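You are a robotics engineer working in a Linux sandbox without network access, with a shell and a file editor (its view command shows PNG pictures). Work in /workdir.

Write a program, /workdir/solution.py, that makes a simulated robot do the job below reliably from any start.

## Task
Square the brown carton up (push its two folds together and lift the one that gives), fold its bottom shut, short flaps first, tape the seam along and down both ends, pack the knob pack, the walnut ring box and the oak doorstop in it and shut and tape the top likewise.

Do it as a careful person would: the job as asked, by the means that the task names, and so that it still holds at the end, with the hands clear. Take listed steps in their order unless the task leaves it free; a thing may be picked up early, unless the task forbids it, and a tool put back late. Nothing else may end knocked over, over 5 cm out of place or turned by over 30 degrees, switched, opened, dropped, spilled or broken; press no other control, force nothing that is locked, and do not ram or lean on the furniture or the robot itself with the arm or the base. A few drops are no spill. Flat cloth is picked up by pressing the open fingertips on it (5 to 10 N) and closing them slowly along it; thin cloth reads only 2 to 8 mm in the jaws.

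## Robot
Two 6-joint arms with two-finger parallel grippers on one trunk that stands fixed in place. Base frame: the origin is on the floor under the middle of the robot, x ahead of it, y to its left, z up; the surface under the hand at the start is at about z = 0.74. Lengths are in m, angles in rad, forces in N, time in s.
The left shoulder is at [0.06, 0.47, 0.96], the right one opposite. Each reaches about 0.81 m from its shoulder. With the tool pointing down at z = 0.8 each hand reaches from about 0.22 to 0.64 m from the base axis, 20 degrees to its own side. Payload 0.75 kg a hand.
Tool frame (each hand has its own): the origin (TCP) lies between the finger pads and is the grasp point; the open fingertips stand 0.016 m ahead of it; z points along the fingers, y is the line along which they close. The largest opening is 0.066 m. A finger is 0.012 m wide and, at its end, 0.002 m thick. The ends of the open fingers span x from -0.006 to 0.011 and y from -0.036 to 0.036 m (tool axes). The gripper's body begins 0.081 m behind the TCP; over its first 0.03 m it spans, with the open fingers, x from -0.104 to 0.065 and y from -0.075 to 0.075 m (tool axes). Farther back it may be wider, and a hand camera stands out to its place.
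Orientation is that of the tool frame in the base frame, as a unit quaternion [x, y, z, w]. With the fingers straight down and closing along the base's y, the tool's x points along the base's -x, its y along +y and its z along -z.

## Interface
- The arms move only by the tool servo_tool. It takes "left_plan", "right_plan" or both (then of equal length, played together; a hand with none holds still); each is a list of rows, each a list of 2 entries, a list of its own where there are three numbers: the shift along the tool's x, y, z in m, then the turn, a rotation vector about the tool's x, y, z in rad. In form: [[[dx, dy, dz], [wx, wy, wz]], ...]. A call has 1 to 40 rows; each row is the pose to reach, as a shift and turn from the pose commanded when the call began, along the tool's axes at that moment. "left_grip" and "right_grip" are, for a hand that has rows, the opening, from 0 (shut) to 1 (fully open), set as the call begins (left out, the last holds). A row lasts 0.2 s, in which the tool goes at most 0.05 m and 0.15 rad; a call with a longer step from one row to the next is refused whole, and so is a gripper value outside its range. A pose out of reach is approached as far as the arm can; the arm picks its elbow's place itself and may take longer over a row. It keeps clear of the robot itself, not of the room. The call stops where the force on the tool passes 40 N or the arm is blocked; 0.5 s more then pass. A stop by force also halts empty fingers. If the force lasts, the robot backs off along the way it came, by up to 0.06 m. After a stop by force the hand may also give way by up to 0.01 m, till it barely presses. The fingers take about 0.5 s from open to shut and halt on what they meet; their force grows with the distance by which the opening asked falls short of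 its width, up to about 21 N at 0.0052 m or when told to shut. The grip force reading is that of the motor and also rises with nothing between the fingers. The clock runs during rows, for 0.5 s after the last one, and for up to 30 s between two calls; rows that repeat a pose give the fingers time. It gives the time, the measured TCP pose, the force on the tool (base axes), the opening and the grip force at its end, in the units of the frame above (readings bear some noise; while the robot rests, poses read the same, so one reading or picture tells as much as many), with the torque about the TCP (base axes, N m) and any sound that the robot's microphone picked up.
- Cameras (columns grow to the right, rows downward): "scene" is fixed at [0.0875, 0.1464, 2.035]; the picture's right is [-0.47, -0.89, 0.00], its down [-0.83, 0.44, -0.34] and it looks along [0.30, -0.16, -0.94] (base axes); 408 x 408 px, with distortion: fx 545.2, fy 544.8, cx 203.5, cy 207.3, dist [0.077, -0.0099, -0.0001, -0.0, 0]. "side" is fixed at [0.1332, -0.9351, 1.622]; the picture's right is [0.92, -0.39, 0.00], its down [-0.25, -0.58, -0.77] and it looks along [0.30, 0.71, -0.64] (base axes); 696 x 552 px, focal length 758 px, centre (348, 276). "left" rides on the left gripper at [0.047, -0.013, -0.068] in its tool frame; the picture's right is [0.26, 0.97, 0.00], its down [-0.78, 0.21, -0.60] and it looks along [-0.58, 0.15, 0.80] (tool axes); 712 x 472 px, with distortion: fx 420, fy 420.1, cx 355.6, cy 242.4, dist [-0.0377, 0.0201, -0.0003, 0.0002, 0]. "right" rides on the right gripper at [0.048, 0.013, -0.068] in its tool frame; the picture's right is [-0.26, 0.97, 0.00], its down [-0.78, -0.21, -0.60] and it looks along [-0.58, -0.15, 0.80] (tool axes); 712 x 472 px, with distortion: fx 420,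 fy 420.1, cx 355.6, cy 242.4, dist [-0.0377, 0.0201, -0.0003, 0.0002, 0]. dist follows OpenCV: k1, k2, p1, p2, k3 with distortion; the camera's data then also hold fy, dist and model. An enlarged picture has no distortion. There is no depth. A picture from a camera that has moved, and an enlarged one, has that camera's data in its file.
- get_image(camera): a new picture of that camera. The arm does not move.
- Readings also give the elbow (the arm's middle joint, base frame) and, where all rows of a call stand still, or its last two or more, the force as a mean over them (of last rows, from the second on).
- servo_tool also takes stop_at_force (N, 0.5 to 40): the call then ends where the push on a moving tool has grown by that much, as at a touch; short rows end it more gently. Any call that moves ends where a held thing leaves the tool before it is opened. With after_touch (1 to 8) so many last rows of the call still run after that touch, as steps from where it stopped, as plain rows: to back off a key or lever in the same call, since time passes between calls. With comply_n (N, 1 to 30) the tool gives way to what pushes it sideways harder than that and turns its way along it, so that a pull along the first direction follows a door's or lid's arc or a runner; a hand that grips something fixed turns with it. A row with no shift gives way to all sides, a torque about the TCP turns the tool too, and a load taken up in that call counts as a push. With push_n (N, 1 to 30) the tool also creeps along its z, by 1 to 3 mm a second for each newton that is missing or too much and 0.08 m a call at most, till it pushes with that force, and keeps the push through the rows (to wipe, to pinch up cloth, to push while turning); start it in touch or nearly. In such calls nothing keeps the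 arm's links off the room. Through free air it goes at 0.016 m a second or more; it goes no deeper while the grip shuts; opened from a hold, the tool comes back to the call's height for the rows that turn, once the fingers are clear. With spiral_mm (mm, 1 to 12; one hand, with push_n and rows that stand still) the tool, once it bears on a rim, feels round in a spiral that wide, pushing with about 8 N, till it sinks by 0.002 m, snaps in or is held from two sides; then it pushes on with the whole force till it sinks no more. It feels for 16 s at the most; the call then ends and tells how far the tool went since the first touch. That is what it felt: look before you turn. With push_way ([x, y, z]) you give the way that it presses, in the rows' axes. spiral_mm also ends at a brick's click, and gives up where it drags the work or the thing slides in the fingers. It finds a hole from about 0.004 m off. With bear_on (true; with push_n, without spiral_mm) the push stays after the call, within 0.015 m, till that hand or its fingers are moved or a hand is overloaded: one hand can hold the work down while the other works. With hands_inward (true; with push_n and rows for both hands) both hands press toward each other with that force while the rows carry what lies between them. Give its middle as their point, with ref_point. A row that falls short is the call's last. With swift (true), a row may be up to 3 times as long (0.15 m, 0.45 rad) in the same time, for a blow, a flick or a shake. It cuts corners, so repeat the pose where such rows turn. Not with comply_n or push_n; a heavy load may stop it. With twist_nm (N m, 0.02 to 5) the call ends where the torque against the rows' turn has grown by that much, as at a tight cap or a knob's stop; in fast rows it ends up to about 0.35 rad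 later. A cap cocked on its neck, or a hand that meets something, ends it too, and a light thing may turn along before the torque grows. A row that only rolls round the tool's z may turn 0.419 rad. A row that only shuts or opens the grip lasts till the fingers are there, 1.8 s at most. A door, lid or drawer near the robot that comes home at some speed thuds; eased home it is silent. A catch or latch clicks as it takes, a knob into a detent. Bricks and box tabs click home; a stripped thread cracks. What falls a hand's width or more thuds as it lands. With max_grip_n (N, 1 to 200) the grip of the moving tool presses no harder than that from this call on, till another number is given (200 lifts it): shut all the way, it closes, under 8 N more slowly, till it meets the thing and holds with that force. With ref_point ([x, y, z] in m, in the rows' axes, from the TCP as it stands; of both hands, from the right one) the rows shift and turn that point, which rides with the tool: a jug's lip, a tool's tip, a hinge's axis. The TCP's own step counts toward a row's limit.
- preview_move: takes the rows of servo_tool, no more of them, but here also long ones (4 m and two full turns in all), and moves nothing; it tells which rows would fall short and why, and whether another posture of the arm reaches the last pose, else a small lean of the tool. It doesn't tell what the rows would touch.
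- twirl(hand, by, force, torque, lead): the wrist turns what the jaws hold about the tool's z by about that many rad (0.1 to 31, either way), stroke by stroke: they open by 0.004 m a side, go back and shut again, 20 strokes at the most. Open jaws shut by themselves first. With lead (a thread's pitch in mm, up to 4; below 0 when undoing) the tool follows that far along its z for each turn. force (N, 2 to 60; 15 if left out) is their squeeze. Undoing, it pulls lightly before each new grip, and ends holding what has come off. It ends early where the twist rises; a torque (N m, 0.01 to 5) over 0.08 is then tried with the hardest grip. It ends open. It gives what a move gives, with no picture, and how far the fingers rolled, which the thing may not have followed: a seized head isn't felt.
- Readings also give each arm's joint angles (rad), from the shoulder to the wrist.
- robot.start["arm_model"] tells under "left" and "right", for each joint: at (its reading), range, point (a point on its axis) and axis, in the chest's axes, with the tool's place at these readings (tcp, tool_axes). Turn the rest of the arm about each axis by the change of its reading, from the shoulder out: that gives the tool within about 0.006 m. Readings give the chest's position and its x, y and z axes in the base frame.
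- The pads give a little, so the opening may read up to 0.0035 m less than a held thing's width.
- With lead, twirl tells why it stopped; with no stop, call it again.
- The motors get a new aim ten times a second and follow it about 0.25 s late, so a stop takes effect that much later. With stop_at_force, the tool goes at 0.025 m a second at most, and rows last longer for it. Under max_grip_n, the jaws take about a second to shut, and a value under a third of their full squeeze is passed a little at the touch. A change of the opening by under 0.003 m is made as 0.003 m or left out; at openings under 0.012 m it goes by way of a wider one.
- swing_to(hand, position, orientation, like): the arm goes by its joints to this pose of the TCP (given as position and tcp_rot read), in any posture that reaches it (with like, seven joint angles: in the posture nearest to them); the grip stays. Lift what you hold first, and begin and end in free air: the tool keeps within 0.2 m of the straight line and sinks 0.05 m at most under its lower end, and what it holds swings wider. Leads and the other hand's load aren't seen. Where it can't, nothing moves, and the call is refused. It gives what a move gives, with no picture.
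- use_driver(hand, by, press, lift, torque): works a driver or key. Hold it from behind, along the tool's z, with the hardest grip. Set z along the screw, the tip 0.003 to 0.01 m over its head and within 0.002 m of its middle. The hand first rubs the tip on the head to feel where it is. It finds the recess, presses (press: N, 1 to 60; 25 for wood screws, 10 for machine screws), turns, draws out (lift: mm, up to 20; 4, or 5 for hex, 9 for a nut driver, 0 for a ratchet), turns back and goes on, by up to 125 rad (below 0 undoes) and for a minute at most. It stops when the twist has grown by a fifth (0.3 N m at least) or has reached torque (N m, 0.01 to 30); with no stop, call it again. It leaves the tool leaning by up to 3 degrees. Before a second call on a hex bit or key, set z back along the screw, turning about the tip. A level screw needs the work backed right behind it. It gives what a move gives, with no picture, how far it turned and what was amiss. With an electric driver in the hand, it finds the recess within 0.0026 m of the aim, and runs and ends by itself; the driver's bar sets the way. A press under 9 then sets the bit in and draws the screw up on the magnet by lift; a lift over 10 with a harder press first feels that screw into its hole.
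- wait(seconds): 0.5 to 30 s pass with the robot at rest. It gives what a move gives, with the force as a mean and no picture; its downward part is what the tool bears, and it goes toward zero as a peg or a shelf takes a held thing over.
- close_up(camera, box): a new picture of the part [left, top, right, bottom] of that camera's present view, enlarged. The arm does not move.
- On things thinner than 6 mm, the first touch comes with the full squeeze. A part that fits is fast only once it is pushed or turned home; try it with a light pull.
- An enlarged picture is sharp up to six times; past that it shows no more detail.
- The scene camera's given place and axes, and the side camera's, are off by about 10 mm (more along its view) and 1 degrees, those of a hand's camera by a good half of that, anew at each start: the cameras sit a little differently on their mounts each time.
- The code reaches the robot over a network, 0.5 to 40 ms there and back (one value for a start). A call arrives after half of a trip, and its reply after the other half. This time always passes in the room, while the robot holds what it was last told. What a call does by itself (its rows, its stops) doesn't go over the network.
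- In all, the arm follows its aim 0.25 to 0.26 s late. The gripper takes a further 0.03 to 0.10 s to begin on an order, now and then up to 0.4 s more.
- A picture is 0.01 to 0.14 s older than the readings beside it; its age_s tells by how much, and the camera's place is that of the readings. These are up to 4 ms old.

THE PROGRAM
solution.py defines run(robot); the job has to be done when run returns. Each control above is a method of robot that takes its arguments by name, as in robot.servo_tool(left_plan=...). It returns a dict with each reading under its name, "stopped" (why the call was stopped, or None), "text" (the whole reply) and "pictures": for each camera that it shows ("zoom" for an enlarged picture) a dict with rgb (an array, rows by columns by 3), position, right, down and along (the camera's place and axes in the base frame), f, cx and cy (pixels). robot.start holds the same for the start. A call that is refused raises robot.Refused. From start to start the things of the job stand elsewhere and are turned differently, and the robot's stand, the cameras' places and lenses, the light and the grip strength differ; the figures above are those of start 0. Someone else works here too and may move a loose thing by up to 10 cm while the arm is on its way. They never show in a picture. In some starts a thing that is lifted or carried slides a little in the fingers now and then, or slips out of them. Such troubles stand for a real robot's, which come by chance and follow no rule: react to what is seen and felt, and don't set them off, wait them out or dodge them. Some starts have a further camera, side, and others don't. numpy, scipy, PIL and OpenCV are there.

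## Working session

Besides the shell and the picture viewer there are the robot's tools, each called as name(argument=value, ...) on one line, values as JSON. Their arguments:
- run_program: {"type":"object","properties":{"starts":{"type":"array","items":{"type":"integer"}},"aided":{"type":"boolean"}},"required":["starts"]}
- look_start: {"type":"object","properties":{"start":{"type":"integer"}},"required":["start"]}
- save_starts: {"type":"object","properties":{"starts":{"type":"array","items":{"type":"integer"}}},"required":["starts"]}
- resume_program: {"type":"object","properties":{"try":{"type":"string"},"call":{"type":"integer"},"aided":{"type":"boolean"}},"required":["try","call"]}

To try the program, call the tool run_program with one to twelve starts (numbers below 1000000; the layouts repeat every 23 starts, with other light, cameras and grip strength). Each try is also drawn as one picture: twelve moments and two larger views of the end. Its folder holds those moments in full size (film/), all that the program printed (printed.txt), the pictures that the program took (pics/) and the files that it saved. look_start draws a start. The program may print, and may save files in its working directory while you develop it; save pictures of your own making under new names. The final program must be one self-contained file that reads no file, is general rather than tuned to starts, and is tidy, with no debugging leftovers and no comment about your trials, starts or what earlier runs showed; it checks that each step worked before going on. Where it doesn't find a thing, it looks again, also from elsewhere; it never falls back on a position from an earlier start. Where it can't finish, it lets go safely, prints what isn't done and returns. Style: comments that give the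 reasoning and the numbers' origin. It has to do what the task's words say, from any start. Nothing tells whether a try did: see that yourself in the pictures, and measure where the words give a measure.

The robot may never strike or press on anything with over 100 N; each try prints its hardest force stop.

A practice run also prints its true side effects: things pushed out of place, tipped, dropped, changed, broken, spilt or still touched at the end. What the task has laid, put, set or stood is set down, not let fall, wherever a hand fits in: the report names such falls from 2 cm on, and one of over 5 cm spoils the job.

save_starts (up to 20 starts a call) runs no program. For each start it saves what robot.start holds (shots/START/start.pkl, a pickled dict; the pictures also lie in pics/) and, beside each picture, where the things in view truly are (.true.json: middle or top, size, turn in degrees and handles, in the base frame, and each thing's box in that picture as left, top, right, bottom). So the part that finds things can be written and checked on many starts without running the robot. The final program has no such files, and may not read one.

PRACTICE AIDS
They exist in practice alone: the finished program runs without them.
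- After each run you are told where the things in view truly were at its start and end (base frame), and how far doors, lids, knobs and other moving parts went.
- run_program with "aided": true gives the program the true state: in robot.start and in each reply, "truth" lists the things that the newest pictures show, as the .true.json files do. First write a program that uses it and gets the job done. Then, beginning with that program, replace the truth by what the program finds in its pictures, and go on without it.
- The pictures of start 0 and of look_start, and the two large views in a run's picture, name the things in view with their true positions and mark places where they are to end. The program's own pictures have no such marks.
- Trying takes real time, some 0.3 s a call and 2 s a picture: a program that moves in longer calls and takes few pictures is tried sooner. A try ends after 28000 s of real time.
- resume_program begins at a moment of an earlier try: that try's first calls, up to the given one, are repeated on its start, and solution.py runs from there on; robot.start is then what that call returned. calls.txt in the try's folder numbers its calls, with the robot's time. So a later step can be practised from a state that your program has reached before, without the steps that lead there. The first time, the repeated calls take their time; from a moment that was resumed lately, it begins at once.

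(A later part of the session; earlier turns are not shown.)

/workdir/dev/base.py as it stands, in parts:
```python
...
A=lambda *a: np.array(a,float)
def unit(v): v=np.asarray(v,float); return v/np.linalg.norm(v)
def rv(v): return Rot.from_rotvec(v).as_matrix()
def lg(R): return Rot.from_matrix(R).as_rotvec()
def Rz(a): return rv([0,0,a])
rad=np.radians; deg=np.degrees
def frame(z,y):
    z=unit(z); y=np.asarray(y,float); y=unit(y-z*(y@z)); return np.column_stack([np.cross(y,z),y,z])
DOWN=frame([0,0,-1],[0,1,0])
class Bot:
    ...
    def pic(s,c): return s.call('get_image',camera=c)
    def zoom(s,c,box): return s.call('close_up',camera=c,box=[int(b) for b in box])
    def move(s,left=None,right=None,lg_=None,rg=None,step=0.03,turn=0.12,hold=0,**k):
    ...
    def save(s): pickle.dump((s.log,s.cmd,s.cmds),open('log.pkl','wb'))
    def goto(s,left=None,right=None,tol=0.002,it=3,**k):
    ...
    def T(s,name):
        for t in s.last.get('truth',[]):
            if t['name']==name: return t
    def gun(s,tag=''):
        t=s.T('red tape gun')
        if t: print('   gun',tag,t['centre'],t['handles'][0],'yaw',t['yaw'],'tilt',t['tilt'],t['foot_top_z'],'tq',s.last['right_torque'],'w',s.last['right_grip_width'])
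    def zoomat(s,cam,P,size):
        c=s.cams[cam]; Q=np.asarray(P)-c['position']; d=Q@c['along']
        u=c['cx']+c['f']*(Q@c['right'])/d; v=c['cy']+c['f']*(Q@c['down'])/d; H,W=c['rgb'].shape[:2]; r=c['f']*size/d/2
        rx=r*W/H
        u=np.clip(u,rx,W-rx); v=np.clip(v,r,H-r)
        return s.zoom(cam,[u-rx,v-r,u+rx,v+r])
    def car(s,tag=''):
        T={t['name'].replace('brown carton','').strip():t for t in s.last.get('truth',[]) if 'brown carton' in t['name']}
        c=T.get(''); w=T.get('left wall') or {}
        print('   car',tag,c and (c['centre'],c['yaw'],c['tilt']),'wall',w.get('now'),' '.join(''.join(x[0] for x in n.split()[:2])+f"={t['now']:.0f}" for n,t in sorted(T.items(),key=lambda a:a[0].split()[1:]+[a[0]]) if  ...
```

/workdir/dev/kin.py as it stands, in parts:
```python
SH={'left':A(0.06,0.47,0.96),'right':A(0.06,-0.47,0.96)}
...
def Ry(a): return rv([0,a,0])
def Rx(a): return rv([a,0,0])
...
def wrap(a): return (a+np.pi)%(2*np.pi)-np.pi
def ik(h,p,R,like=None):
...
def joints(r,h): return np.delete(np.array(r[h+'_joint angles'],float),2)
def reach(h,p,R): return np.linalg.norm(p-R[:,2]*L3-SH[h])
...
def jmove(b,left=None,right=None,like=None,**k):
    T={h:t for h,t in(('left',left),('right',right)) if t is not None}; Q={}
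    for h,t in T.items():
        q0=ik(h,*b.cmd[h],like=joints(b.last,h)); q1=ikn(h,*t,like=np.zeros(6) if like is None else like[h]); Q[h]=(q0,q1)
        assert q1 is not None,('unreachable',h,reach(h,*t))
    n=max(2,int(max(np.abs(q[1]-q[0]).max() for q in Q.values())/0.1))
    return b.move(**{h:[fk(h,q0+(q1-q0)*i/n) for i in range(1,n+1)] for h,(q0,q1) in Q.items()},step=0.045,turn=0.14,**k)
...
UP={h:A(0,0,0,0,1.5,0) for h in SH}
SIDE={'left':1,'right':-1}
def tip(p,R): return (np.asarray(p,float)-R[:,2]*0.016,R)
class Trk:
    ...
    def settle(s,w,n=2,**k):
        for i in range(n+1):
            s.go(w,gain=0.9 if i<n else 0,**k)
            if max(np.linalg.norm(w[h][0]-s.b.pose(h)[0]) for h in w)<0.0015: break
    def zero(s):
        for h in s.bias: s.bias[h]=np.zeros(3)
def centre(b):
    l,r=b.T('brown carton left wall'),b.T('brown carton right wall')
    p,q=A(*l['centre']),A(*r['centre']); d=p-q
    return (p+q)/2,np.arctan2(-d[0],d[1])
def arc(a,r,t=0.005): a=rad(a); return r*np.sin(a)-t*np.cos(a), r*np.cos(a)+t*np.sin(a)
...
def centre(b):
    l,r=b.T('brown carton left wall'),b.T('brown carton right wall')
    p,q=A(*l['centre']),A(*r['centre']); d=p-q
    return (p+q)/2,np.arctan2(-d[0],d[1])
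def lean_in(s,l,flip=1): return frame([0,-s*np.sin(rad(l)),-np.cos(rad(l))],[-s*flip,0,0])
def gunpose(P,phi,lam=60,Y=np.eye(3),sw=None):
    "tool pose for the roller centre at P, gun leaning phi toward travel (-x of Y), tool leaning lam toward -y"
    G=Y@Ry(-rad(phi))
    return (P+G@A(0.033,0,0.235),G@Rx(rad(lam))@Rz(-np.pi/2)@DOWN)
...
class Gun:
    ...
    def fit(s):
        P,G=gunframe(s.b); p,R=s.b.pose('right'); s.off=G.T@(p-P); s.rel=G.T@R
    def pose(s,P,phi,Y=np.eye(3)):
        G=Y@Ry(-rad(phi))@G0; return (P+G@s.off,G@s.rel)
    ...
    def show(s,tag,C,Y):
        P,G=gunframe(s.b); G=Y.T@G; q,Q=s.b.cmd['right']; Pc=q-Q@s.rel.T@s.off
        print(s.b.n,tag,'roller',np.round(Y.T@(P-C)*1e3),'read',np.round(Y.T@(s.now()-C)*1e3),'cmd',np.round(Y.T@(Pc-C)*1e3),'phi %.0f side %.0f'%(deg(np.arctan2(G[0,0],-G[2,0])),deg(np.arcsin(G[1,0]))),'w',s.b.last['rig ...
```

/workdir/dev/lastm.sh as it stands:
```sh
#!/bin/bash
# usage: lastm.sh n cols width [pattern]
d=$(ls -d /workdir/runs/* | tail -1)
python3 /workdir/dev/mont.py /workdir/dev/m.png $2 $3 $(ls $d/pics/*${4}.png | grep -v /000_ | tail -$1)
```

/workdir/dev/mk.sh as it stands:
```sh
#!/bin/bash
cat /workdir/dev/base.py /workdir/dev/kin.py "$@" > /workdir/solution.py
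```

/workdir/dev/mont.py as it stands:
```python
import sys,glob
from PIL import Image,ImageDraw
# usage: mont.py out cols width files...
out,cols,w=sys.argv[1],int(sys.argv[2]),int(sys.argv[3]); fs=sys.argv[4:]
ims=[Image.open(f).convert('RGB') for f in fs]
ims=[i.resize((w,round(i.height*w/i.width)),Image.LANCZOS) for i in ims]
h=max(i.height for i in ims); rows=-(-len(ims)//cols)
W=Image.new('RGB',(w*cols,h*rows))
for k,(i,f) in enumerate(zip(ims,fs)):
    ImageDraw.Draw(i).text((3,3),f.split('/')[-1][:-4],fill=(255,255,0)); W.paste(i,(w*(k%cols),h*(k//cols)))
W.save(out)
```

View /workdir/dev/m.png

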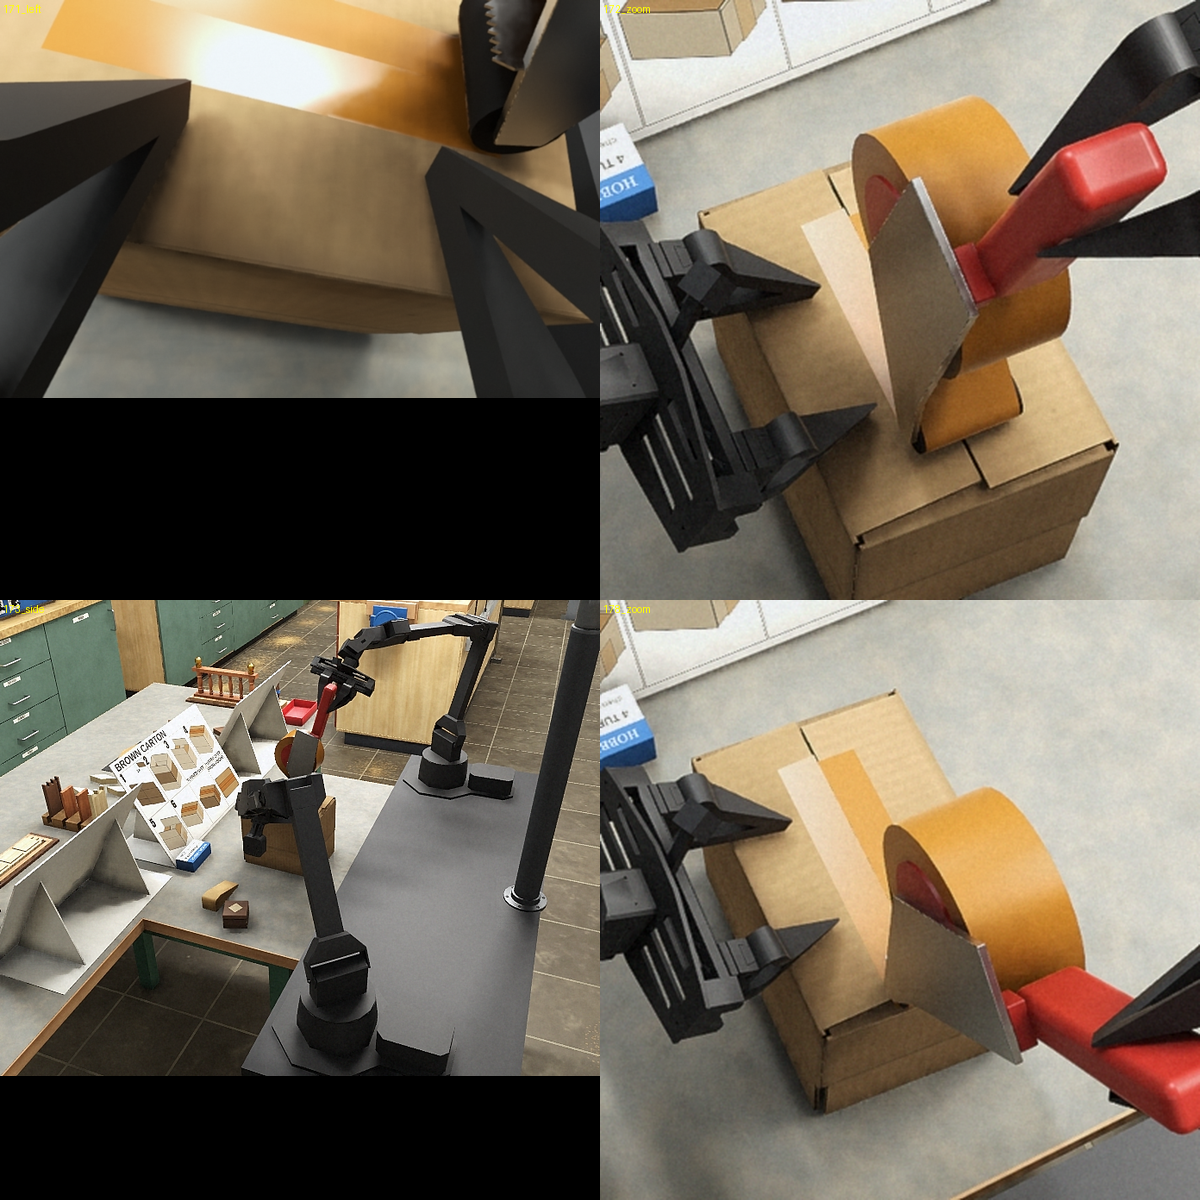

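```bash
cd /workdir; ls runs/041_start13/film; python3 -c "
from PIL import Image
i=Image.open('runs/041_start13/film.png'); print(i.size); w,h=i.size
i.crop((0,h-w//2,w,h)).save('dev/m.png')"
```

```text
00_178s.png
01_178s.png
02_188s.png
03_188s.png
04_188s.png
05_198s.png
06_198s.png
07_209s.png
08_209s.png
09_209s.png
10_211s.png
11_211s.png
(1280, 1000)
```

View /workdir/dev/m.png

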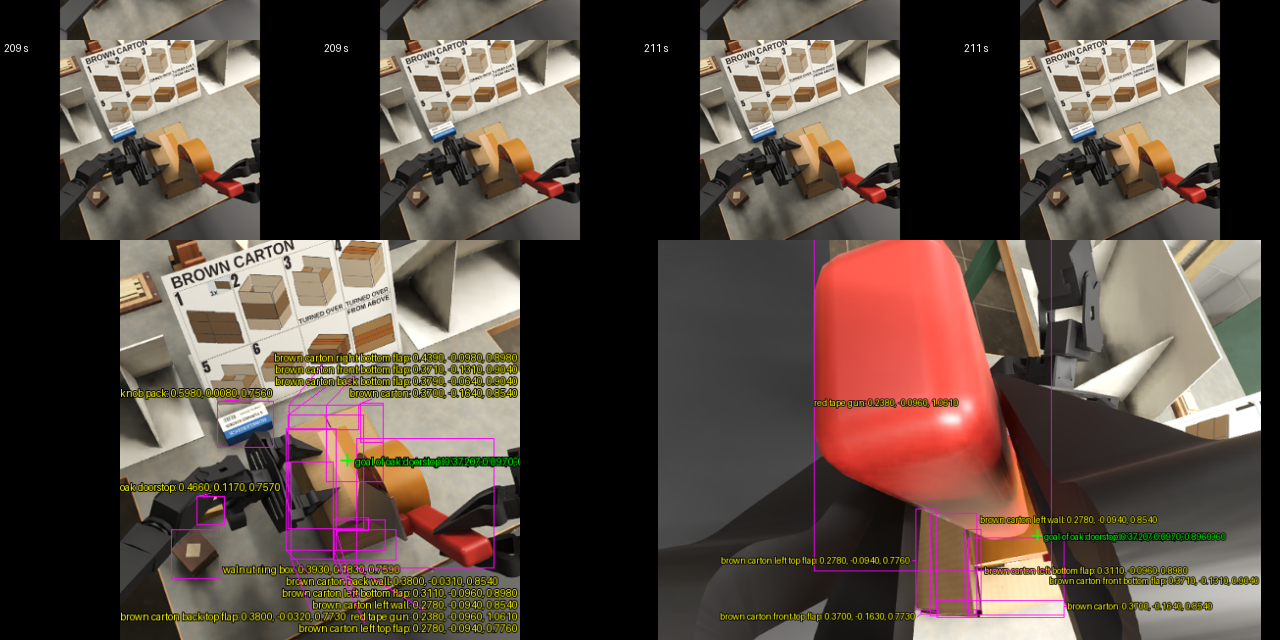

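```bash
cd /workdir; cat > dev/e29.py <<'E'
START=13
def run(robot):
    b=Bot(robot,('040_start13',114))
    b.pic('side'); C=A(0.379,-0.0995,0.902); Y=Rz(rad(-2))
    g=Gun(b); T=Trk(b); T.bias={'left':A(-0.006,-0.002,-0.006),'right':A(0.0,0.010,0.018)}
    def hand(h,u,z,lean=45,x=0): s=SIDE[h]; return {h:tip(C+Y@A(x,s*(0.067-u),z),Y@lean_in(s,lean))}
    def go(L,**k): return T.go([{'right':g.pose(C+Y@A(x,0,z),phi,Y)} for x,z,phi in L],**k)
    b.move(left=(b.cmd['left'][0]+A(0,0,-0.015),None),step=0.008); b.car()
    for x in (0.1,0.09,0.08,0.07):
        go([(x,-0.05,-3)],step=0.005); g.show('on',C,Y); print(b.last['right_wrist_force'],b.last['right_torque']); b.car()
    go([(0.075,-0.012,-3)],step=0.005); g.show('up',C,Y)
    go([(0.085,-0.005,0),(0.09,-0.002,5),(0.085,-0.008,8),(0.07,-0.012,10),(0.045,-0.012,10)],step=0.004); g.show('top',C,Y); b.car()
    T.go([hand('left',0.08,0.018,58,-0.02),hand('left',0.02,0.018,58,-0.0)],step=0.01)
    T.go(hand('left',0.02,-0.008,58,0),step=0.01); b.car()
    go([(-0.06,-0.01,25)],step=0.008); g.show('top',C,Y); b.car()
    b.zoomat('scene',C+A(0.0,0,0),0.3)
    b.move(left=(b.cmd['left'][0]+A(0,0.05,0.08),None))
    z=unit(A(-0.35,-0.75,-0.55)); R=frame(z,[-1,0,0]); print(reach('left',A(0.53,0.05,0.93),R))
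    jmove(b,left=(A(0.54,0.04,0.95),lean_in(1,60)),like=UP); b.pic('left')
    b.save()
E
dev/mk.sh dev/e29.py
```

```text
(no output)
```

resume_program(try="040_start13", call=114, aided=true)

```text
start 13: the program ran to its end; ended at 212 s after 15 calls; force stops 0; side effects: parcel gun is still touched; picture: runs/042_start13/film.png
truly, at the start (base frame, m): brown carton middle [0.39, -0.09, 0.742], turned -90.0 degrees; knob pack middle [0.55, 0.005, 0.756], turned 97.0 degrees; brown carton inside top [0.348, -0.09, 0.808], turned -90.0 degrees; walnut ring box middle [0.393, 0.183, 0.759], turned 20.0 degrees; oak doorstop middle [0.466, 0.117, 0.757], turned 88.0 degrees; brown carton front bottom flap middle [0.309, -0.09, 0.742], turned to 0.0 degrees (shut 90.0, open 0.0); brown carton left bottom flap middle [0.313, -0.06, 0.748], turned to 0.0 degrees (shut 90.0, open 0.0); brown carton back bottom flap middle [0.309, -0.22, 0.75], turned to 0.0 degrees (shut 90.0, open 0.0); brown carton left wall middle [0.39, -0.06, 0.748], turned to 2.0 degrees (shut 90.0, open 0.0); brown carton back wall middle [0.39, -0.22, 0.75], turned to 178.0 degrees (shut 90.0, open 0.0); brown carton left top flap middle [0.467, -0.06, 0.748], turned to 0.0 degrees (shut 90.0, open 0.0); brown carton front top flap middle [0.471, -0.09, 0.742], turned to 0.0 degrees (shut 90.0, open 0.0); brown carton back top flap middle [0.471, -0.22, 0.75], turned to 0.0 degrees (shut 90.0, open 0.0); red tape gun middle [0.434, -0.461, 0.769], turned 10.0 degrees; carton leaflet middle [0.719, -0.155, 0.873], turned -90.0 degrees
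truly, at the end (base frame, m): brown carton middle [0.334, -0.107, 0.854], turned -5.0 degrees; knob pack middle [0.598, 0.008, 0.756], turned 90.0 degrees; brown carton inside top [0.339, -0.04, 0.896], turned -5.0 degrees; walnut ring box middle [0.393, 0.183, 0.759], turned 20.0 degrees; oak doorstop middle [0.466, 0.117, 0.757], turned 88.0 degrees; red tape gun middle [0.322, -0.085, 1.063], turned 2.0 degrees; brown carton right wall middle [0.439, -0.048, 0.854], turned to 87.0 degrees (shut 90.0, open 0.0); brown carton right bottom flap middle [0.406, -0.044, 0.898], turned to 89.5 degrees (shut 90.0, open 0.0); brown carton back bottom flap middle [0.35, 0.003, 0.926], turned to 44.9 degrees (shut 90.0, open 0.0); brown carton back wall middle [0.351, 0.026, 0.854], turned to 93.0 degrees (shut 90.0, open 0.0); brown carton right top flap middle [0.439, -0.049, 0.777], turned to -0.0 degrees (shut 90.0, open 0.0); brown carton front bottom flap middle [0.337, -0.074, 0.903], turned to 88.3 degrees (shut 90.0, open 0.0); brown carton left bottom flap middle [0.279, -0.037, 0.898], turned to 89.6 degrees (shut 90.0, open 0.0); brown carton back top flap middle [0.351, 0.024, 0.773], turned to 2.7 degrees (shut 90.0, open 0.0); carton leaflet middle [0.719, -0.155, 0.873], turned -90.0 degrees; brown carton left wall middle [0.246, -0.032, 0.854], turned to 87.0 degrees (shut 90.0, open 0.0)
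truly, parts that move: brown carton front bottom flap turns from 90 (shut) to 0 (open) degrees: 0 at the start, 0 to 90.4 on the way, 88.3 at the end; brown carton left bottom flap turns from 90 (shut) to 0 (open) degrees: 0 at the start, 0 to 90 on the way, 89.6 at the end; brown carton back bottom flap turns from 90 (shut) to 0 (open) degrees: 0 at the start, 0 to 88.8 on the way, 44.9 at the end; brown carton left wall turns from 90 (shut) to 0 (open) degrees: 2 at the start, 2 to 87.7 on the way, 87 at the end; brown carton back wall turns from 90 (shut) to 0 (open) degrees: 178 at the start, 92.3 to 178 on the way, 93 at the end; brown carton left top flap turns from 90 (shut) to 0 (open) degrees: 0 at the start, 0 to 0 on the way, 0 at the end; brown carton front top flap turns from 90 (shut) to 0 (open) degrees: 0 at the start, 0 to 0 on the way, 0 at the end; brown carton back top flap turns from 90 (shut) to 0 (open) degrees: 0 at the start, -0.7 to 3.4 on the way, 2.7 at the end
   car  ([0.374, -0.169, 0.854], -2.0, 90) wall 87.7 bb=89 fb=90 lb=90 rb=90 bt=-1 lt=0
117 on roller [111.  -4. -54.] read [109.  -5. -53.] cmd [100.  10. -32.] phi -4 side -1 w 0.0217 
[0.6, -1.4, -6.8] [-0.04, -0.62, 0.01]
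   car  ([0.374, -0.169, 0.854], -2.0, 90) wall 87.7 bb=89 fb=90 lb=90 rb=90 bt=-1 lt=0
118 on roller [108.  -5. -53.] read [105.  -5. -52.] cmd [ 90.  10. -32.] phi -4 side -1 w 0.022 
[12.6, 4.4, -1.3] [-0.19, -0.55, 0.04]
   car  ([0.374, -0.169, 0.854], -2.0, 90) wall 87.7 bb=89 fb=90 lb=90 rb=90 bt=-1 lt=0
119 on roller [105.  -3. -52.] read [ 98.  -7. -51.] cmd [ 80.  10. -32.] phi -3 side -1 w 0.022 
[13.6, 4.2, -2.6] [-0.13, -0.74, 0.01]
   car  ([0.374, -0.169, 0.854], -2.0, 90) wall 87.7 bb=89 fb=90 lb=90 rb=90 bt=-1 lt=0
120 on roller [ 99.  -5. -50.] read [ 89.  -8. -50.] cmd [ 70.  10. -32.] phi -3 side -1 w 0.0228 
[12.6, 4.3, -2.1] [-0.15, -0.81, 0.02]
   car  ([0.374, -0.169, 0.854], -2.0, 90) wall 87.7 bb=89 fb=90 lb=90 rb=90 bt=-1 lt=0
121 up roller [98. -0. -3.] read [87. -4. -3.] cmd [75. 10.  6.] phi -3 side 0 w 0.0228 
122 top roller [86.  3. -4.] read [68. -6. -6.] cmd [45. 10.  6.] phi 11 side 1 w 0.0239 
   car  ([0.373, -0.169, 0.854], -1.0, 90) wall 87.7 bb=89 fb=90 lb=90 rb=90 bt=-1 lt=0
   car  ([0.335, -0.123, 0.854], -2.0, 90) wall 87.0 bb=88 fb=90 lb=90 rb=90 bt=3 lt=0
125 top roller [-40.  10.  11.] read [-54.   8.  10.] cmd [-60.  10.   8.] phi 26 side 0 w 0.0236 
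   car  ([0.335, -0.123, 0.854], -2.0, 90) wall 87.0 bb=89 fb=90 lb=90 rb=90 bt=3 lt=0
0.6090644193333987
```

```bash
cd /workdir; dev/lastm.sh 2 2 560
```

```text
(no output)
```

View /workdir/dev/m.png

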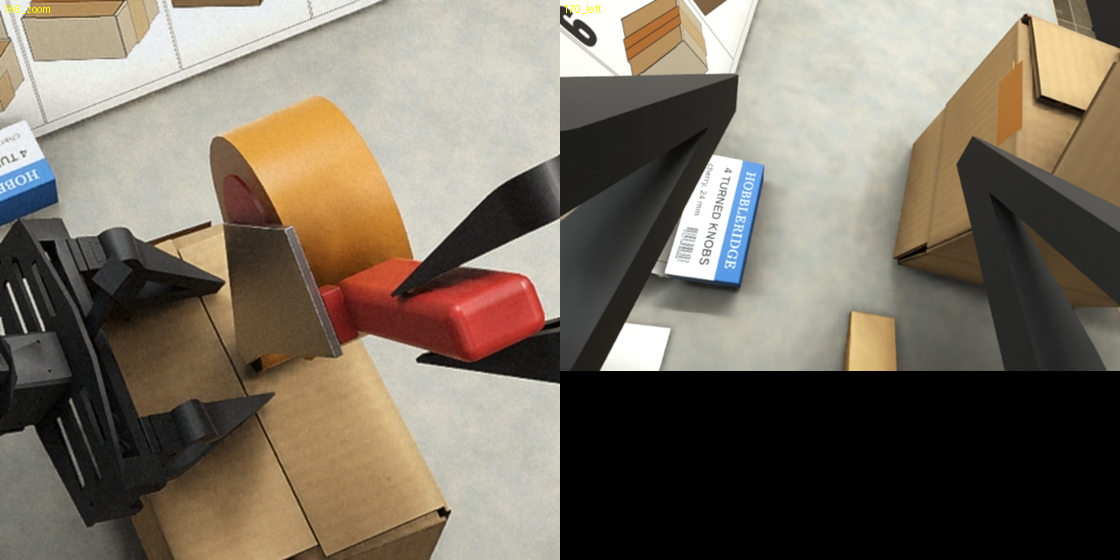

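```bash
cd /workdir; cat dev/cam.py; cat runs/042_start13/pics/170_left.json | head -c 900; cat > dev/rect.py <<'E'
# usage: rect.py pic origin(3) u(3) v(3) half_u half_v  -> rectified plane view with a 10mm grid (dev/m.png)
import sys,json,numpy as np,cv2
def load(f):
    c=json.load(open(f[:-4]+'.json')); return cv2.imread(f),c
def proj(c,P):
    Q=P-np.array(c['position']); d=Q@np.array(c['along']); x=Q@np.array(c['right'])/d; y=Q@np.array(c['down'])/d
    k=c.get('dist') or [0]*5; r=x*x+y*y; g=1+k[0]*r+k[1]*r*r
    return c['cx']+c['f']*x*g,c['cy']+c.get('fy',c['f'])*y*g
def rect(f,o,u,v,hu,hv,s=3):
    im,c=load(f); a,b=np.meshgrid(np.arange(-hu*s,hu*s)/s,np.arange(hv*s,-hv*s,-1)/s)
    X,Y=proj(c,np.array(o)+a[...,None]*1e-3*np.array(u)+b[...,None]*1e-3*np.array(v))
    R=cv2.remap(im,X.astype('f4'),Y.astype('f4'),cv2.INTER_LINEAR)
    for i in range(-(hu//20)*20,hu,20):
        for j in range(-(hv//20)*20,hv,20): cv2.circle(R,((i+hu)*s,(hv-j)*s),3 if i==j==0 else 1,(255,255,0),-1)
    return R
if __name__=='__main__':
    a=list(map(float,sys.argv[2:])); cv2.imwrite('/workdir/dev/m.png',rect(sys.argv[1],a[:3],a[3:6],a[6:9],int(a[9]),int(a[10])))
E
python3 - <<'E'
import sys; sys.path.insert(0,'dev')
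from rect import *
a=rect('runs/042_start13/pics/170_left.png',[0.441,-0.048,0.902],[0.14,0.99,0],[0,0,1],80,70)
b=rect('runs/041_start13/pics/174_zoom.png',[0.375,-0.0975,0.906],[1,0,0],[0,1,0],120,70)
cv2.imwrite('dev/m.png',np.hstack([a,b]))
E
```

```text
import numpy as np, cv2, itertools
from scipy.spatial.transform import Rotation as Rot
from scipy.optimize import least_squares
np.set_printoptions(precision=4, suppress=True, linewidth=200)
def rv(v): return Rot.from_rotvec(v).as_matrix()
def lg(R): return Rot.from_matrix(R).as_rotvec()
def ortho(R):
    u,_,v=np.linalg.svd(R); return u@v
def camR(c): return ortho(np.column_stack([c['right'],c['down'],c['along']]))
def proj(c,P,p=None,R=None):
    p=np.array(c['position']) if p is None else p; R=camR(c) if R is None else R
    Q=(np.atleast_2d(P)-p)@R; x=Q[:,0]/Q[:,2]; y=Q[:,1]/Q[:,2]
    if 'dist' in c:
        k1,k2,p1,p2,k3=c['dist']; r=x*x+y*y; g=1+k1*r+k2*r*r+k3*r**3
        x,y=x*g+2*p1*x*y+p2*(r+2*x*x), y*g+p1*(r+2*y*y)+2*p2*x*y
    return np.column_stack([c['f']*x+c['cx'],c.get('fy',c['f'])*y+c['cy']]),Q[:,2]
def ray(c,uv,R=None):
    R=camR(c) if R is None else R
    K=np.array([[c['f'],0,c['cx']],[0,c.get('fy',c['f']),c['cy']],[0,0,1]])
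    n=cv2.undistortPoints(np.array(uv,float).reshape(-1,1,2),K,np.array(c.get('dist',np.zeros(5)),float)).reshape(-1,2)
    return np.column_stack([n,np.ones(len(n))])@R.T
def onz(c,uv,z,p=None,R=None):
    p=np.array(c['position']) if p is None else p; d=ray(c,uv,R); return p+d*((z-p[2])/d[:,2])[:,None]
S=np.array(list(itertools.product([-.5,.5],repeat=3)))
def corners(t,yaw=None):
    if 'size' in t and 'centre' in t: return np.array(t['centre'])+(S*t['size'])@rv([0,0,np.radians(t['yaw'])]).T
    if 'centre' not in t or yaw is None: return None
    n=t['name']; L=0.190 if ('front' in n or 'back' in n) else 0.130
    sz=[L,0.096,0.004] if 'wall' in n else [L-0.006,0.065,0.004]
    return np.array(t['centre'])+(S*sz)@rv([0,0,np.radians(yaw)]).T
def fitcam(c,things,shape,yaw,prior=(0.02,0.1),verbose=False,skip=()):
    H,W=shape[:2]; p0=np.array(c['position']); R0=camR(c); obs=[]
    for t in things:
        C=corners(t,yaw)
        if C is None or 'box' not in t or any(k in t['name'] for k in skip): continue
        uv,z=proj(c,C)
        if z.min()<0.03 or np.abs(uv-[W/2,H/2]).max()>W*0.9: continue
        b=np.array(t['box'],float); ok=np.array([b[0]>1,b[1]>1,b[2]<W-2,b[3]<H-2])
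        obs.append((C,b,ok,t['name']))
    def res(x):
        o=[]
        for C,b,ok,_ in obs:
            uv,_z=proj(c,C,p0+x[:3],rv(x[3:])@R0); o+=list((np.r_[uv.min(0),uv.max(0)]-b)[ok])
        return np.r_[o,x[:3]/prior[0],x[3:]/prior[1]]
    s=least_squares(res,np.zeros(6),loss='soft_l1',f_scale=1.5)
    r=s.fun[:-6]
    if verbose:
        for C,b,ok,n in obs:
            uv,_=proj(c,C,p0+s.x[:3],rv(s.x[3:])@R0); print(n,np.round((np.r_[uv.min(0),uv.max(0)]-b)*ok,1))
    cov=np.linalg.inv(s.jac.T@s.jac)
    return p0+s.x[:3],rv(s.x[3:])@R0,s.x,len(r),np.median(np.abs(r)) if len(r) else 0,np.sqrt(np.diag(cov))
{"position": [0.5525, 0.0753, 1.0255], "right": [-0.9652, -0.1294, 0.2272], "down": [-0.2091, 0.9038, -0.3735], "along": [-0.157, -0.408, -0.8994], "f": 420.0, "cx": 355.6, "cy": 242.4, "fy": 420.1, "dist": [-0.0377, 0.0201, -0.0003, 0.0002, 0], "model": "radial", "age_s": 0.082}Traceback (most recent call last):
  File "<stdin>", line 4, in <module>
  File "/workdir/dev/rect.py", line 10, in rect
    im,c=load(f); a,b=np.meshgrid(np.arange(-hu*s,hu*s)/s,np.arange(hv*s,-hv*s,-1)/s)
         ~~~~^^^
  File "/workdir/dev/rect.py", line 4, in load
    c=json.load(open(f[:-4]+'.json')); return cv2.imread(f),c
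                ~~~~^^^^^^^^^^^^^^^^
FileNotFoundError: [Errno 2] No such file or directory: 'runs/041_start13/pics/174_zoom.json'
```

View /workdir/dev/m.png

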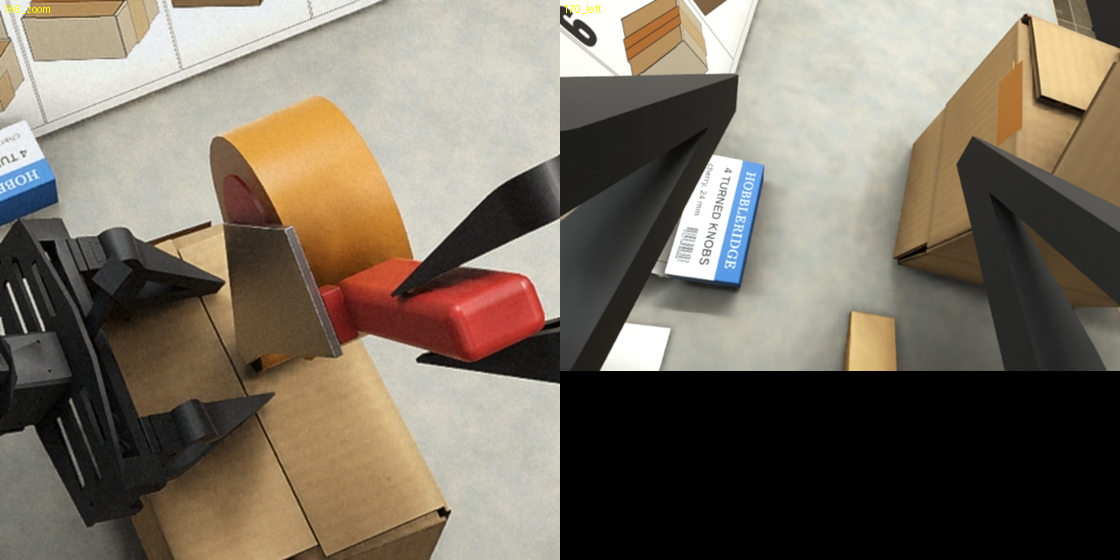

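```bash
cd /workdir; ls runs/041_start13/pics/ | tail -12; python3 - <<'E'
import sys,glob; sys.path.insert(0,'dev')
from rect import *
a=rect('runs/042_start13/pics/170_left.png',[0.441,-0.048,0.902],[0.14,0.99,0],[0,0,1],80,70)
b=rect(sorted(glob.glob('runs/041_start13/pics/*zoom.png'))[-1],[0.375,-0.0975,0.906],[1,0,0],[0,1,0],120,70)
cv2.imwrite('dev/m.png',np.hstack([a,b]))
E
```

```text
167_side.json
167_side.png
171_left.json
171_left.png
172_zoom.json
172_zoom.png
173_side.json
173_side.png
178_zoom.json
178_zoom.png
179_side.json
179_side.png
```

View /workdir/dev/m.png

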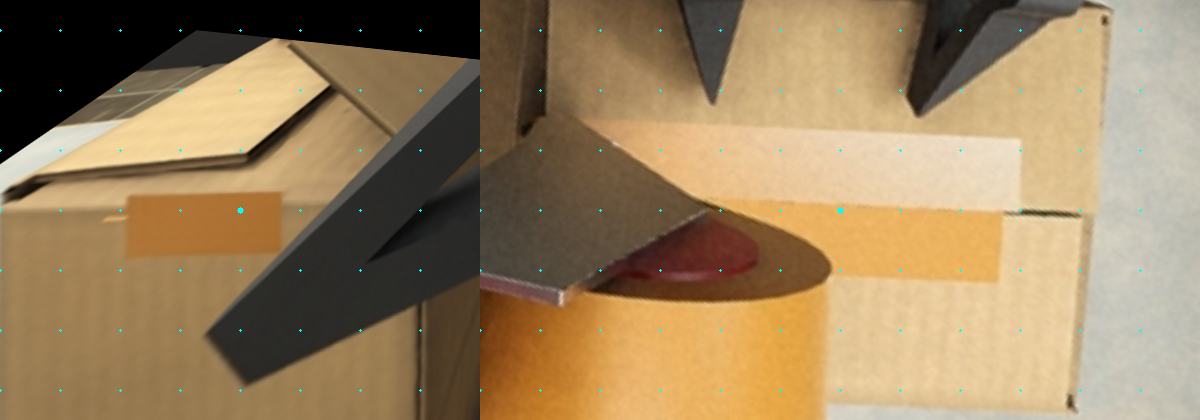

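```bash
cd /workdir; cat > dev/t3.py <<'E'
exec(open('/workdir/dev/base.py').read()); exec(open('/workdir/dev/kin.py').read())
def gp(P,phi,lam,Y,flip,L=0.245):
    G=Y@Ry(-rad(phi)); return (P+G@A(0.033,0,L),G@Rx(rad(lam))@Rz(-np.pi/2+flip*np.pi)@DOWN)
def ev(x,y,yaw,lam,p0,p1,flip=0,L=0.245,v=False):
    Y=Rz(rad(yaw)); Q=[];D=[]
    for rim in (0.902,0.84):
        C=A(x,y,rim)
        for u,z,phi in [(0.125,-0.04,p0),(0.111,0,p0),(0.1,0.016,p0*0.8),(0.05,0.016,p0/2),(0,0.016,0),(-0.05,0.016,p1/2),(-0.1,0.016,p1*0.8),(-0.111,0,p1),(-0.111,-0.05,p1),(-0.111,-0.05,p1-25)]:
            p,R=gp(C+Y@A(u,0,z),phi,lam,Y,flip,L); D.append(reach('right',p,R)); q=ik('right',p,R)
            if q is None: continue
            if q[4]<0: q[3]=wrap(q[3]+np.pi); q[4]*=-1; q[5]=wrap(q[5]+np.pi)
            Q.append(q)
            if v: print(rim,u,z,phi,np.round(q,2),round(D[-1],3))
    Q=np.array(Q); Q[:,5]=np.unwrap(Q[:,5])
    l=reach('left',*tip(A(x,y,0.902)+Y@A(0,-0.012,0),Y@lean_in(1,58)))
    print(x,y,yaw,'lam',lam,p0,p1,'reach %.3f..%.3f left %.3f'%(min(D),max(D),l),'q4',np.round([Q[:,3].min(),Q[:,3].max()],1),'q5',np.round([Q[:,4].min(),Q[:,4].max()],1),'q6',np.round([Q[:,5].min(),Q[:,5].max()],1))
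if __name__=='__main__':
  for x,y,yaw in((0.38,-0.1,0),(0.38,-0.04,-30),(0.38,-0.06,-25),(0.37,-0.03,-40),(0.38,-0.08,-15)):
    for lam in (30,45,60):
        ev(x,y,yaw,lam,-45,62)
E
python3 dev/t3.py
```

```text
0.38 -0.1 0 lam 30 -45 62 reach 0.311..0.829 left 0.515 q4 [-1.4  0.4] q5 [0.8 1.6] q6 [2.2 4.2]
0.38 -0.1 0 lam 45 -45 62 reach 0.260..0.791 left 0.515 q4 [-1.7  0.7] q5 [0.5 1.4] q6 [2.  4.5]
0.38 -0.1 0 lam 60 -45 62 reach 0.214..0.749 left 0.515 q4 [-2.4  1.1] q5 [0.2 1.6] q6 [1.4 5. ]
0.38 -0.04 -30 lam 30 -45 62 reach 0.540..0.689 left 0.546 q4 [-1.2  0.6] q5 [1.2 1.8] q6 [2.7 3.7]
0.38 -0.04 -30 lam 45 -45 62 reach 0.488..0.641 left 0.546 q4 [-1.3  0.9] q5 [0.8 1.5] q6 [2.5 3.9]
0.38 -0.04 -30 lam 60 -45 62 reach 0.438..0.592 left 0.546 q4 [-1.6  1.2] q5 [0.4 1.3] q6 [2.2 4.3]
0.38 -0.06 -25 lam 30 -45 62 reach 0.497..0.714 left 0.546 q4 [-1.1  0.6] q5 [1.2 1.7] q6 [2.7 3.8]
0.38 -0.06 -25 lam 45 -45 62 reach 0.446..0.668 left 0.546 q4 [-1.3  0.8] q5 [0.8 1.4] q6 [2.4 4. ]
0.38 -0.06 -25 lam 60 -45 62 reach 0.397..0.621 left 0.546 q4 [-1.7  1.2] q5 [0.5 1.4] q6 [2.1 4.4]
0.37 -0.03 -40 lam 30 -45 62 reach 0.538..0.692 left 0.562 q4 [-0.7  0.9] q5 [1.2 1.7] q6 [2.7 3.5]
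0.37 -0.03 -40 lam 45 -45 62 reach 0.486..0.642 left 0.562 q4 [-1.1  1.1] q5 [0.8 1.5] q6 [2.4 3.8]
0.37 -0.03 -40 lam 60 -45 62 reach 0.436..0.590 left 0.562 q4 [-1.4  1.4] q5 [0.3 1.4] q6 [2.1 4.1]
0.38 -0.08 -15 lam 30 -45 62 reach 0.424..0.765 left 0.533 q4 [-1.2  0.3] q5 [1.  1.5] q6 [2.5 4. ]
0.38 -0.08 -15 lam 45 -45 62 reach 0.372..0.722 left 0.533 q4 [-1.5  0.8] q5 [0.6 1.5] q6 [2.3 4.2]
0.38 -0.08 -15 lam 60 -45 62 reach 0.324..0.676 left 0.533 q4 [-1.8  1.1] q5 [0.3 1.3] q6 [1.9 4.5]
```

```bash
cd /workdir; cat >> dev/kin.py <<'E'
def turn(b,E,to):
    C,yaw=centre(b); C[2]=E[2]
    def pin(C,yaw,z): return (C+Rz(yaw)@A(-0.067,0,z),Rz(yaw-np.pi/2)@DOWN)
    T=Trk(b); T.settle({'right':pin(C,yaw,0.1)},1,rg=0.6); T.go({'right':pin(C,yaw,0.04)},gain=0.8); T.go({'right':pin(C,yaw,0.04)},rg=0,hold=3)
    T.go([{'right':pin(C+(E-C)*f,yaw+(to-yaw)*f,0.042)} for f in np.linspace(0,1,16)[1:]],gain=0.8)
    T.go({'right':pin(E,to,0.042)},rg=0.5,hold=2); T.zero(); T.go({'right':pin(E,to,0.12)}); b.car('turned')
def fhand(C,Y,h,u,z,lean=45,x=0): s=SIDE[h]; return {h:tip(C+Y@A(x,s*(0.067-u),z),Y@lean_in(s,lean))}
def long_flaps(b,C,Y):
    T=Trk(b)
    def hands(u,z): return {**fhand(C,Y,'left',u,z),**fhand(C,Y,'right',u,z)}
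    jmove(b,**hands(-0.04,0.11),like=UP,lg_=1,rg=1); print(joints(b.last,'left'),joints(b.last,'right'))
    T.settle(hands(-0.025,0.046),1)
    for A_ in ((0,10,20),(30,40),(50,60),(70,80),(90,)):
        T.go([hands(*arc(a,0.046,0.007)) for a in A_],gain=0.8,step=0.008)
    T.go(hands(0.046,0.002)); b.car('dn'); print(joints(b.last,'left'),joints(b.last,'right'))
    for h in SH: T.bias[h]*=0.6
    T.go(fhand(C,Y,'right',0.032,0.002),step=0.008)
    T.go([fhand(C,Y,'left',0.05,0.018,55),fhand(C,Y,'left',0.08,0.018,58,0.01)],step=0.008)
    T.go(fhand(C,Y,'left',0.08,-0.012,58,0.01),step=0.008)
    T.go(fhand(C,Y,'right',0.0,0.09)); b.car('held'); b.show()
def pick_gun(b,c0,yaw,at=-0.094):
    G=Rz(yaw); R=G@DOWN; g=c0+G@A(at,-0.017,0.029)
    jmove(b,right=(g+A(0,0,0.2),R),like=UP,rg=0.8)
    b.goto(right=(g+A(0,0,0.07),R),it=1); b.pic('scene')
    b.goto(right=(g,R),step=0.015,it=2)
    b.move(right=b.cmd['right'],rg=0,hold=4); p=b.cmd['right'][0]
    b.move(right=[(p+G@A(0.24*(1-np.cos(a)),0,0.24*np.sin(a)),R) for a in np.linspace(0.1,1.0,10)]+[(p+G@A(0.13,0,0.32),R)],step=0.02,hold=3); b.gun()
E
cat > dev/e30.py <<'E'
START=13
def run(robot):
    b=Bot(robot,('037_start13',67))
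    b.pic('side')
    b.move(left=(A(0.33,0.2,1.05),DOWN),right=(b.cmd['right'][0]+A(0,0,0.03),None))
    turn(b,A(0.38,-0.04,0.902),rad(60)); b.pic('side')
    C,yaw=centre(b); C[2]=0.902; print(C,deg(yaw)); Y=Rz(yaw-np.pi/2)
    long_flaps(b,C,Y)
    pick_gun(b,A(0.434,-0.461,0.74),rad(10))
    Y2=Y@Rz(np.pi); P=A(0.45,-0.3,0.88)
    b.move(right=gunpose(P,0,0,Y2),hold=1); b.gun('yaw')
    for lam in (-60,-85,-60):
        b.move(right=gunpose(P,0,lam,Y2),hold=1); b.gun(lam); print(joints(b.last,'right'))
    b.pic('side'); b.car()
    b.save()
E
dev/mk.sh dev/e30.py
```

```text
(no output)
```

resume_program(try="037_start13", call=67, aided=true)

```text
start 13: the program ran to its end; ended at 177 s after 37 calls; force stops 0; side effects: parcel front bottom is still touched; parcel gun is still touched; parcel back bottom is still touched; picture: runs/043_start13/film.png
truly, at the start (base frame, m): brown carton middle [0.39, -0.09, 0.742], turned -90.0 degrees; knob pack middle [0.55, 0.005, 0.756], turned 97.0 degrees; brown carton inside top [0.348, -0.09, 0.808], turned -90.0 degrees; walnut ring box middle [0.393, 0.183, 0.759], turned 20.0 degrees; oak doorstop middle [0.466, 0.117, 0.757], turned 88.0 degrees; brown carton front bottom flap middle [0.309, -0.09, 0.742], turned to 0.0 degrees (shut 90.0, open 0.0); brown carton left bottom flap middle [0.313, -0.06, 0.748], turned to 0.0 degrees (shut 90.0, open 0.0); brown carton back bottom flap middle [0.309, -0.22, 0.75], turned to 0.0 degrees (shut 90.0, open 0.0); brown carton left wall middle [0.39, -0.06, 0.748], turned to 2.0 degrees (shut 90.0, open 0.0); brown carton back wall middle [0.39, -0.22, 0.75], turned to 178.0 degrees (shut 90.0, open 0.0); brown carton left top flap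 middle [0.467, -0.06, 0.748], turned to 0.0 degrees (shut 90.0, open 0.0); brown carton front top flap middle [0.471, -0.09, 0.742], turned to 0.0 degrees (shut 90.0, open 0.0); brown carton back top flap middle [0.471, -0.22, 0.75], turned to 0.0 degrees (shut 90.0, open 0.0); red tape gun middle [0.434, -0.461, 0.769], turned 10.0 degrees; carton leaflet middle [0.719, -0.155, 0.873], turned -90.0 degrees
truly, at the end (base frame, m): brown carton middle [0.34, -0.089, 0.854], turned -32.0 degrees; knob pack middle [0.598, 0.008, 0.756], turned 90.0 degrees; brown carton inside top [0.376, -0.033, 0.896], turned -32.0 degrees; walnut ring box middle [0.393, 0.183, 0.759], turned 20.0 degrees; oak doorstop middle [0.466, 0.117, 0.757], turned 88.0 degrees; brown carton front bottom flap middle [0.358, -0.061, 0.902], turned to 90.4 degrees (shut 90.0, open 0.0); brown carton back bottom flap middle [0.399, -0.008, 0.904], turned to 86.6 degrees (shut 90.0, open 0.0); brown carton right bottom flap middle [0.433, -0.067, 0.898], turned to 90.0 degrees (shut 90.0, open 0.0); brown carton left bottom flap middle [0.324, -0.002, 0.898], turned to 90.0 degrees (shut 90.0, open 0.0); brown carton back wall middle [0.417, 0.02, 0.854], turned to 93.0 degrees (shut 90.0, open 0.0); brown carton right wall middle [0.46, -0.086, 0.854], turned to 87.0 degrees (shut 90.0, open 0.0); brown carton left wall middle [0.297, 0.017, 0.854], turned to 87.0 degrees (shut 90.0, open 0.0); red tape gun middle [0.41, -0.266, 0.993], turned -143.0 degrees; brown carton front top flap middle [0.341, -0.088, 0.773], turned to 2.4 degrees (shut 90.0, open 0.0); brown carton back top flap middle [0.417, 0.02, 0.773], turned to 0.1 degrees (shut 90.0, open 0.0); brown carton right top flap middle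 [0.46, -0.087, 0.776], turned to -0.0 degrees (shut 90.0, open 0.0)
truly, parts that move: brown carton front bottom flap turns from 90 (shut) to 0 (open) degrees: 0 at the start, -1.5 to 90.4 on the way, 90.4 at the end; brown carton left bottom flap turns from 90 (shut) to 0 (open) degrees: 0 at the start, 0 to 90.3 on the way, 90 at the end; brown carton back bottom flap turns from 90 (shut) to 0 (open) degrees: 0 at the start, 0 to 90.2 on the way, 86.6 at the end; brown carton left wall turns from 90 (shut) to 0 (open) degrees: 2 at the start, 2 to 87 on the way, 87 at the end; brown carton back wall turns from 90 (shut) to 0 (open) degrees: 178 at the start, 93 to 178 on the way, 93 at the end; brown carton left top flap turns from 90 (shut) to 0 (open) degrees: 0 at the start, 0 to 0 on the way, 0 at the end; brown carton front top flap turns from 90 (shut) to 0 (open) degrees: 0 at the start, -1.3 to 2.5 on the way, 2.4 at the end; brown carton back top flap turns from 90 (shut) to 0 (open) degrees: 0 at the start, 0 to 3.9 on the way, 0.1 at the end
   car turned ([0.338, -0.09, 0.854], -33.0, 90) wall 87.0 bb=1 fb=-1 lb=89 rb=90 bt=1 ft=0 lt=0 rt=-0
[ 0.3765 -0.0355  0.902 ] 57.21150837647598
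[0.564 0.703 0.817 0.782 1.616 1.592] [ 0.892 -0.201  2.117  0.175  0.452  2.896]
   car dn ([0.342, -0.085, 0.854], -32.0, 90) wall 87.0 bb=90 fb=84 lb=90 rb=90 bt=4 ft=-1 lt=0 rt=-0
[0.742 0.763 1.073 0.836 1.248 1.48 ] [0.92  0.227 1.988 0.438 0.115 2.649]
   car held ([0.34, -0.089, 0.854], -32.0, 90) wall 87.0 bb=87 fb=90 lb=90 rb=90 bt=0 ft=2 lt=0 rt=-0
90  l p[ 0.38  -0.047  0.914] e[ 2. -5. 22.] r[-1.8  0.1  0.3] F[0.3, 1.1, 11.7] w0.0661
90  r p[ 0.329 -0.1    0.988] e[ -3.   0. -10.] r[-1.   0.4  0.5] F[0.3, -0.3, -3.4] w0.0661
   gun  [0.501, -0.455, 0.979] [0.475, -0.478, 1.068] yaw 11.0 tilt 71 [0.823, 1.135] tq [-0.06, 0.09, 0.07] w 0.0217
   gun yaw [0.429, -0.242, 1.01] [0.426, -0.277, 1.098] yaw 56.0 tilt 71 [0.855, 1.164] tq [-0.17, 0.01, -0.05] w 0.0217
   gun -60 [0.438, -0.224, 1.009] [0.435, -0.265, 1.095] yaw 60.0 tilt 67 [0.855, 1.164] tq [-0.36, 0.11, 0.01] w 0.0217
[ 0.155 -0.257  2.016  1.014  0.871 -1.33 ]
   gun -85 [0.438, -0.222, 1.019] [0.435, -0.262, 1.105] yaw 59.0 tilt 68 [0.865, 1.173] tq [-0.4, 0.14, -0.05] w 0.022
[ 0.082 -0.239  2.272  1.794  0.949 -2.073]
   gun -60 [0.41, -0.266, 0.993] [0.431, -0.271, 1.085] yaw -143.0 tilt 95 [0.836, 1.15] tq [-0.05, -0.12, -0.02] w 0.0217
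[ 0.141 -0.265  2.039  1.031  0.867 -1.349]
   car  ([0.34, -0.089, 0.854], -32.0, 90) wall 87.0 bb=87 fb=90 lb=90 rb=90 bt=0 ft=2 rt=-0
```

```bash
cd /workdir; tail -1 runs/043_start13/calls.txt; cat >> dev/kin.py <<'E'
def gunframe(b):
    t=b.T('red tape gun'); p,R=b.pose('right'); c=A(*t['centre']); d=c-A(*t['handles'][0])
    gz=unit(np.cross(d,R[:,1])); gx=rv(-gz*np.arctan2(17,94))@unit(d); G=np.column_stack([gx,np.cross(gz,gx),gz])
    return c+G@A(0.141,-0.05,0),G
E
cat > dev/e31.py <<'E'
START=13
def run(robot):
    b=Bot(robot,('043_start13',104))
    b.pic('side'); C=A(0.3785,-0.0345,0.902); Y=Rz(rad(-32)); Y2=Y@Rz(np.pi)
    g=Gun(b); print(g.off,deg(lg(g.rel)))
    T=Trk(b); T.bias={'left':A(-0.006,-0.002,-0.006),'right':A(0,0,0.008)}
    def go(L,**k): return T.go([{'right':g.pose(C+Y2@A(x,0,z),phi,Y2)} for x,z,phi in L],**k)
    T.go([{'right':g.pose(C+Y2@A(x,y,z),phi,Y2)} for x,y,z,phi in((0.0,0.2,0.0,0),(0.14,0.12,0.0,-25),(0.14,0,-0.02,-45))]); g.show('pre',C,Y2); g.fit()
    go([(0.13,-0.04,-45)],gain=0.9); g.show('pre',C,Y2); g.fit()
    go([(0.12,-0.04,-45)],gain=0.5); g.show('pre',C,Y2); print(T.bias)
    for x in (0.1,0.09):
        go([(x,-0.04,-45)],step=0.005); g.show('on',C,Y2); print(b.last['right_torque'])
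    go([(0.092,0.0,-45)],step=0.005); g.show('up',C,Y2)
    go([(0.092,0.014,-40)],step=0.005); g.show('up',C,Y2)
    go([(0.085,0.016,-35),(0.075,0.008,-30)],step=0.005); g.show('rim',C,Y2)
    go([(0.055,0.004,-20)],step=0.005); g.show('top',C,Y2); b.car()
    T.go([fhand(C,Y,'left',0.08,0.018,58,0.01),fhand(C,Y,'left',0.02,0.018,58)],step=0.01)
    T.go(fhand(C,Y,'left',0.02,-0.015,58),step=0.01); b.car()
    go([(-0.06,0.004,30)],step=0.008); g.show('top',C,Y2)
    b.zoomat('scene',C,0.3)
    go([(-0.095,0.004,50)],step=0.008); g.show('top',C,Y2); b.car()
    go([(-0.106,0.004,55),(-0.108,-0.005,60),(-0.1,-0.02,62)],step=0.004); g.show('rim',C,Y2); b.car()
    go([(-0.095,-0.05,62)],step=0.005); g.show('down',C,Y2); b.car(); b.show()
    b.zoomat('scene',C,0.35); b.pic('side')
    b.save()
E
dev/mk.sh dev/e31.py
```

```text
104 177.0 s get_image
```

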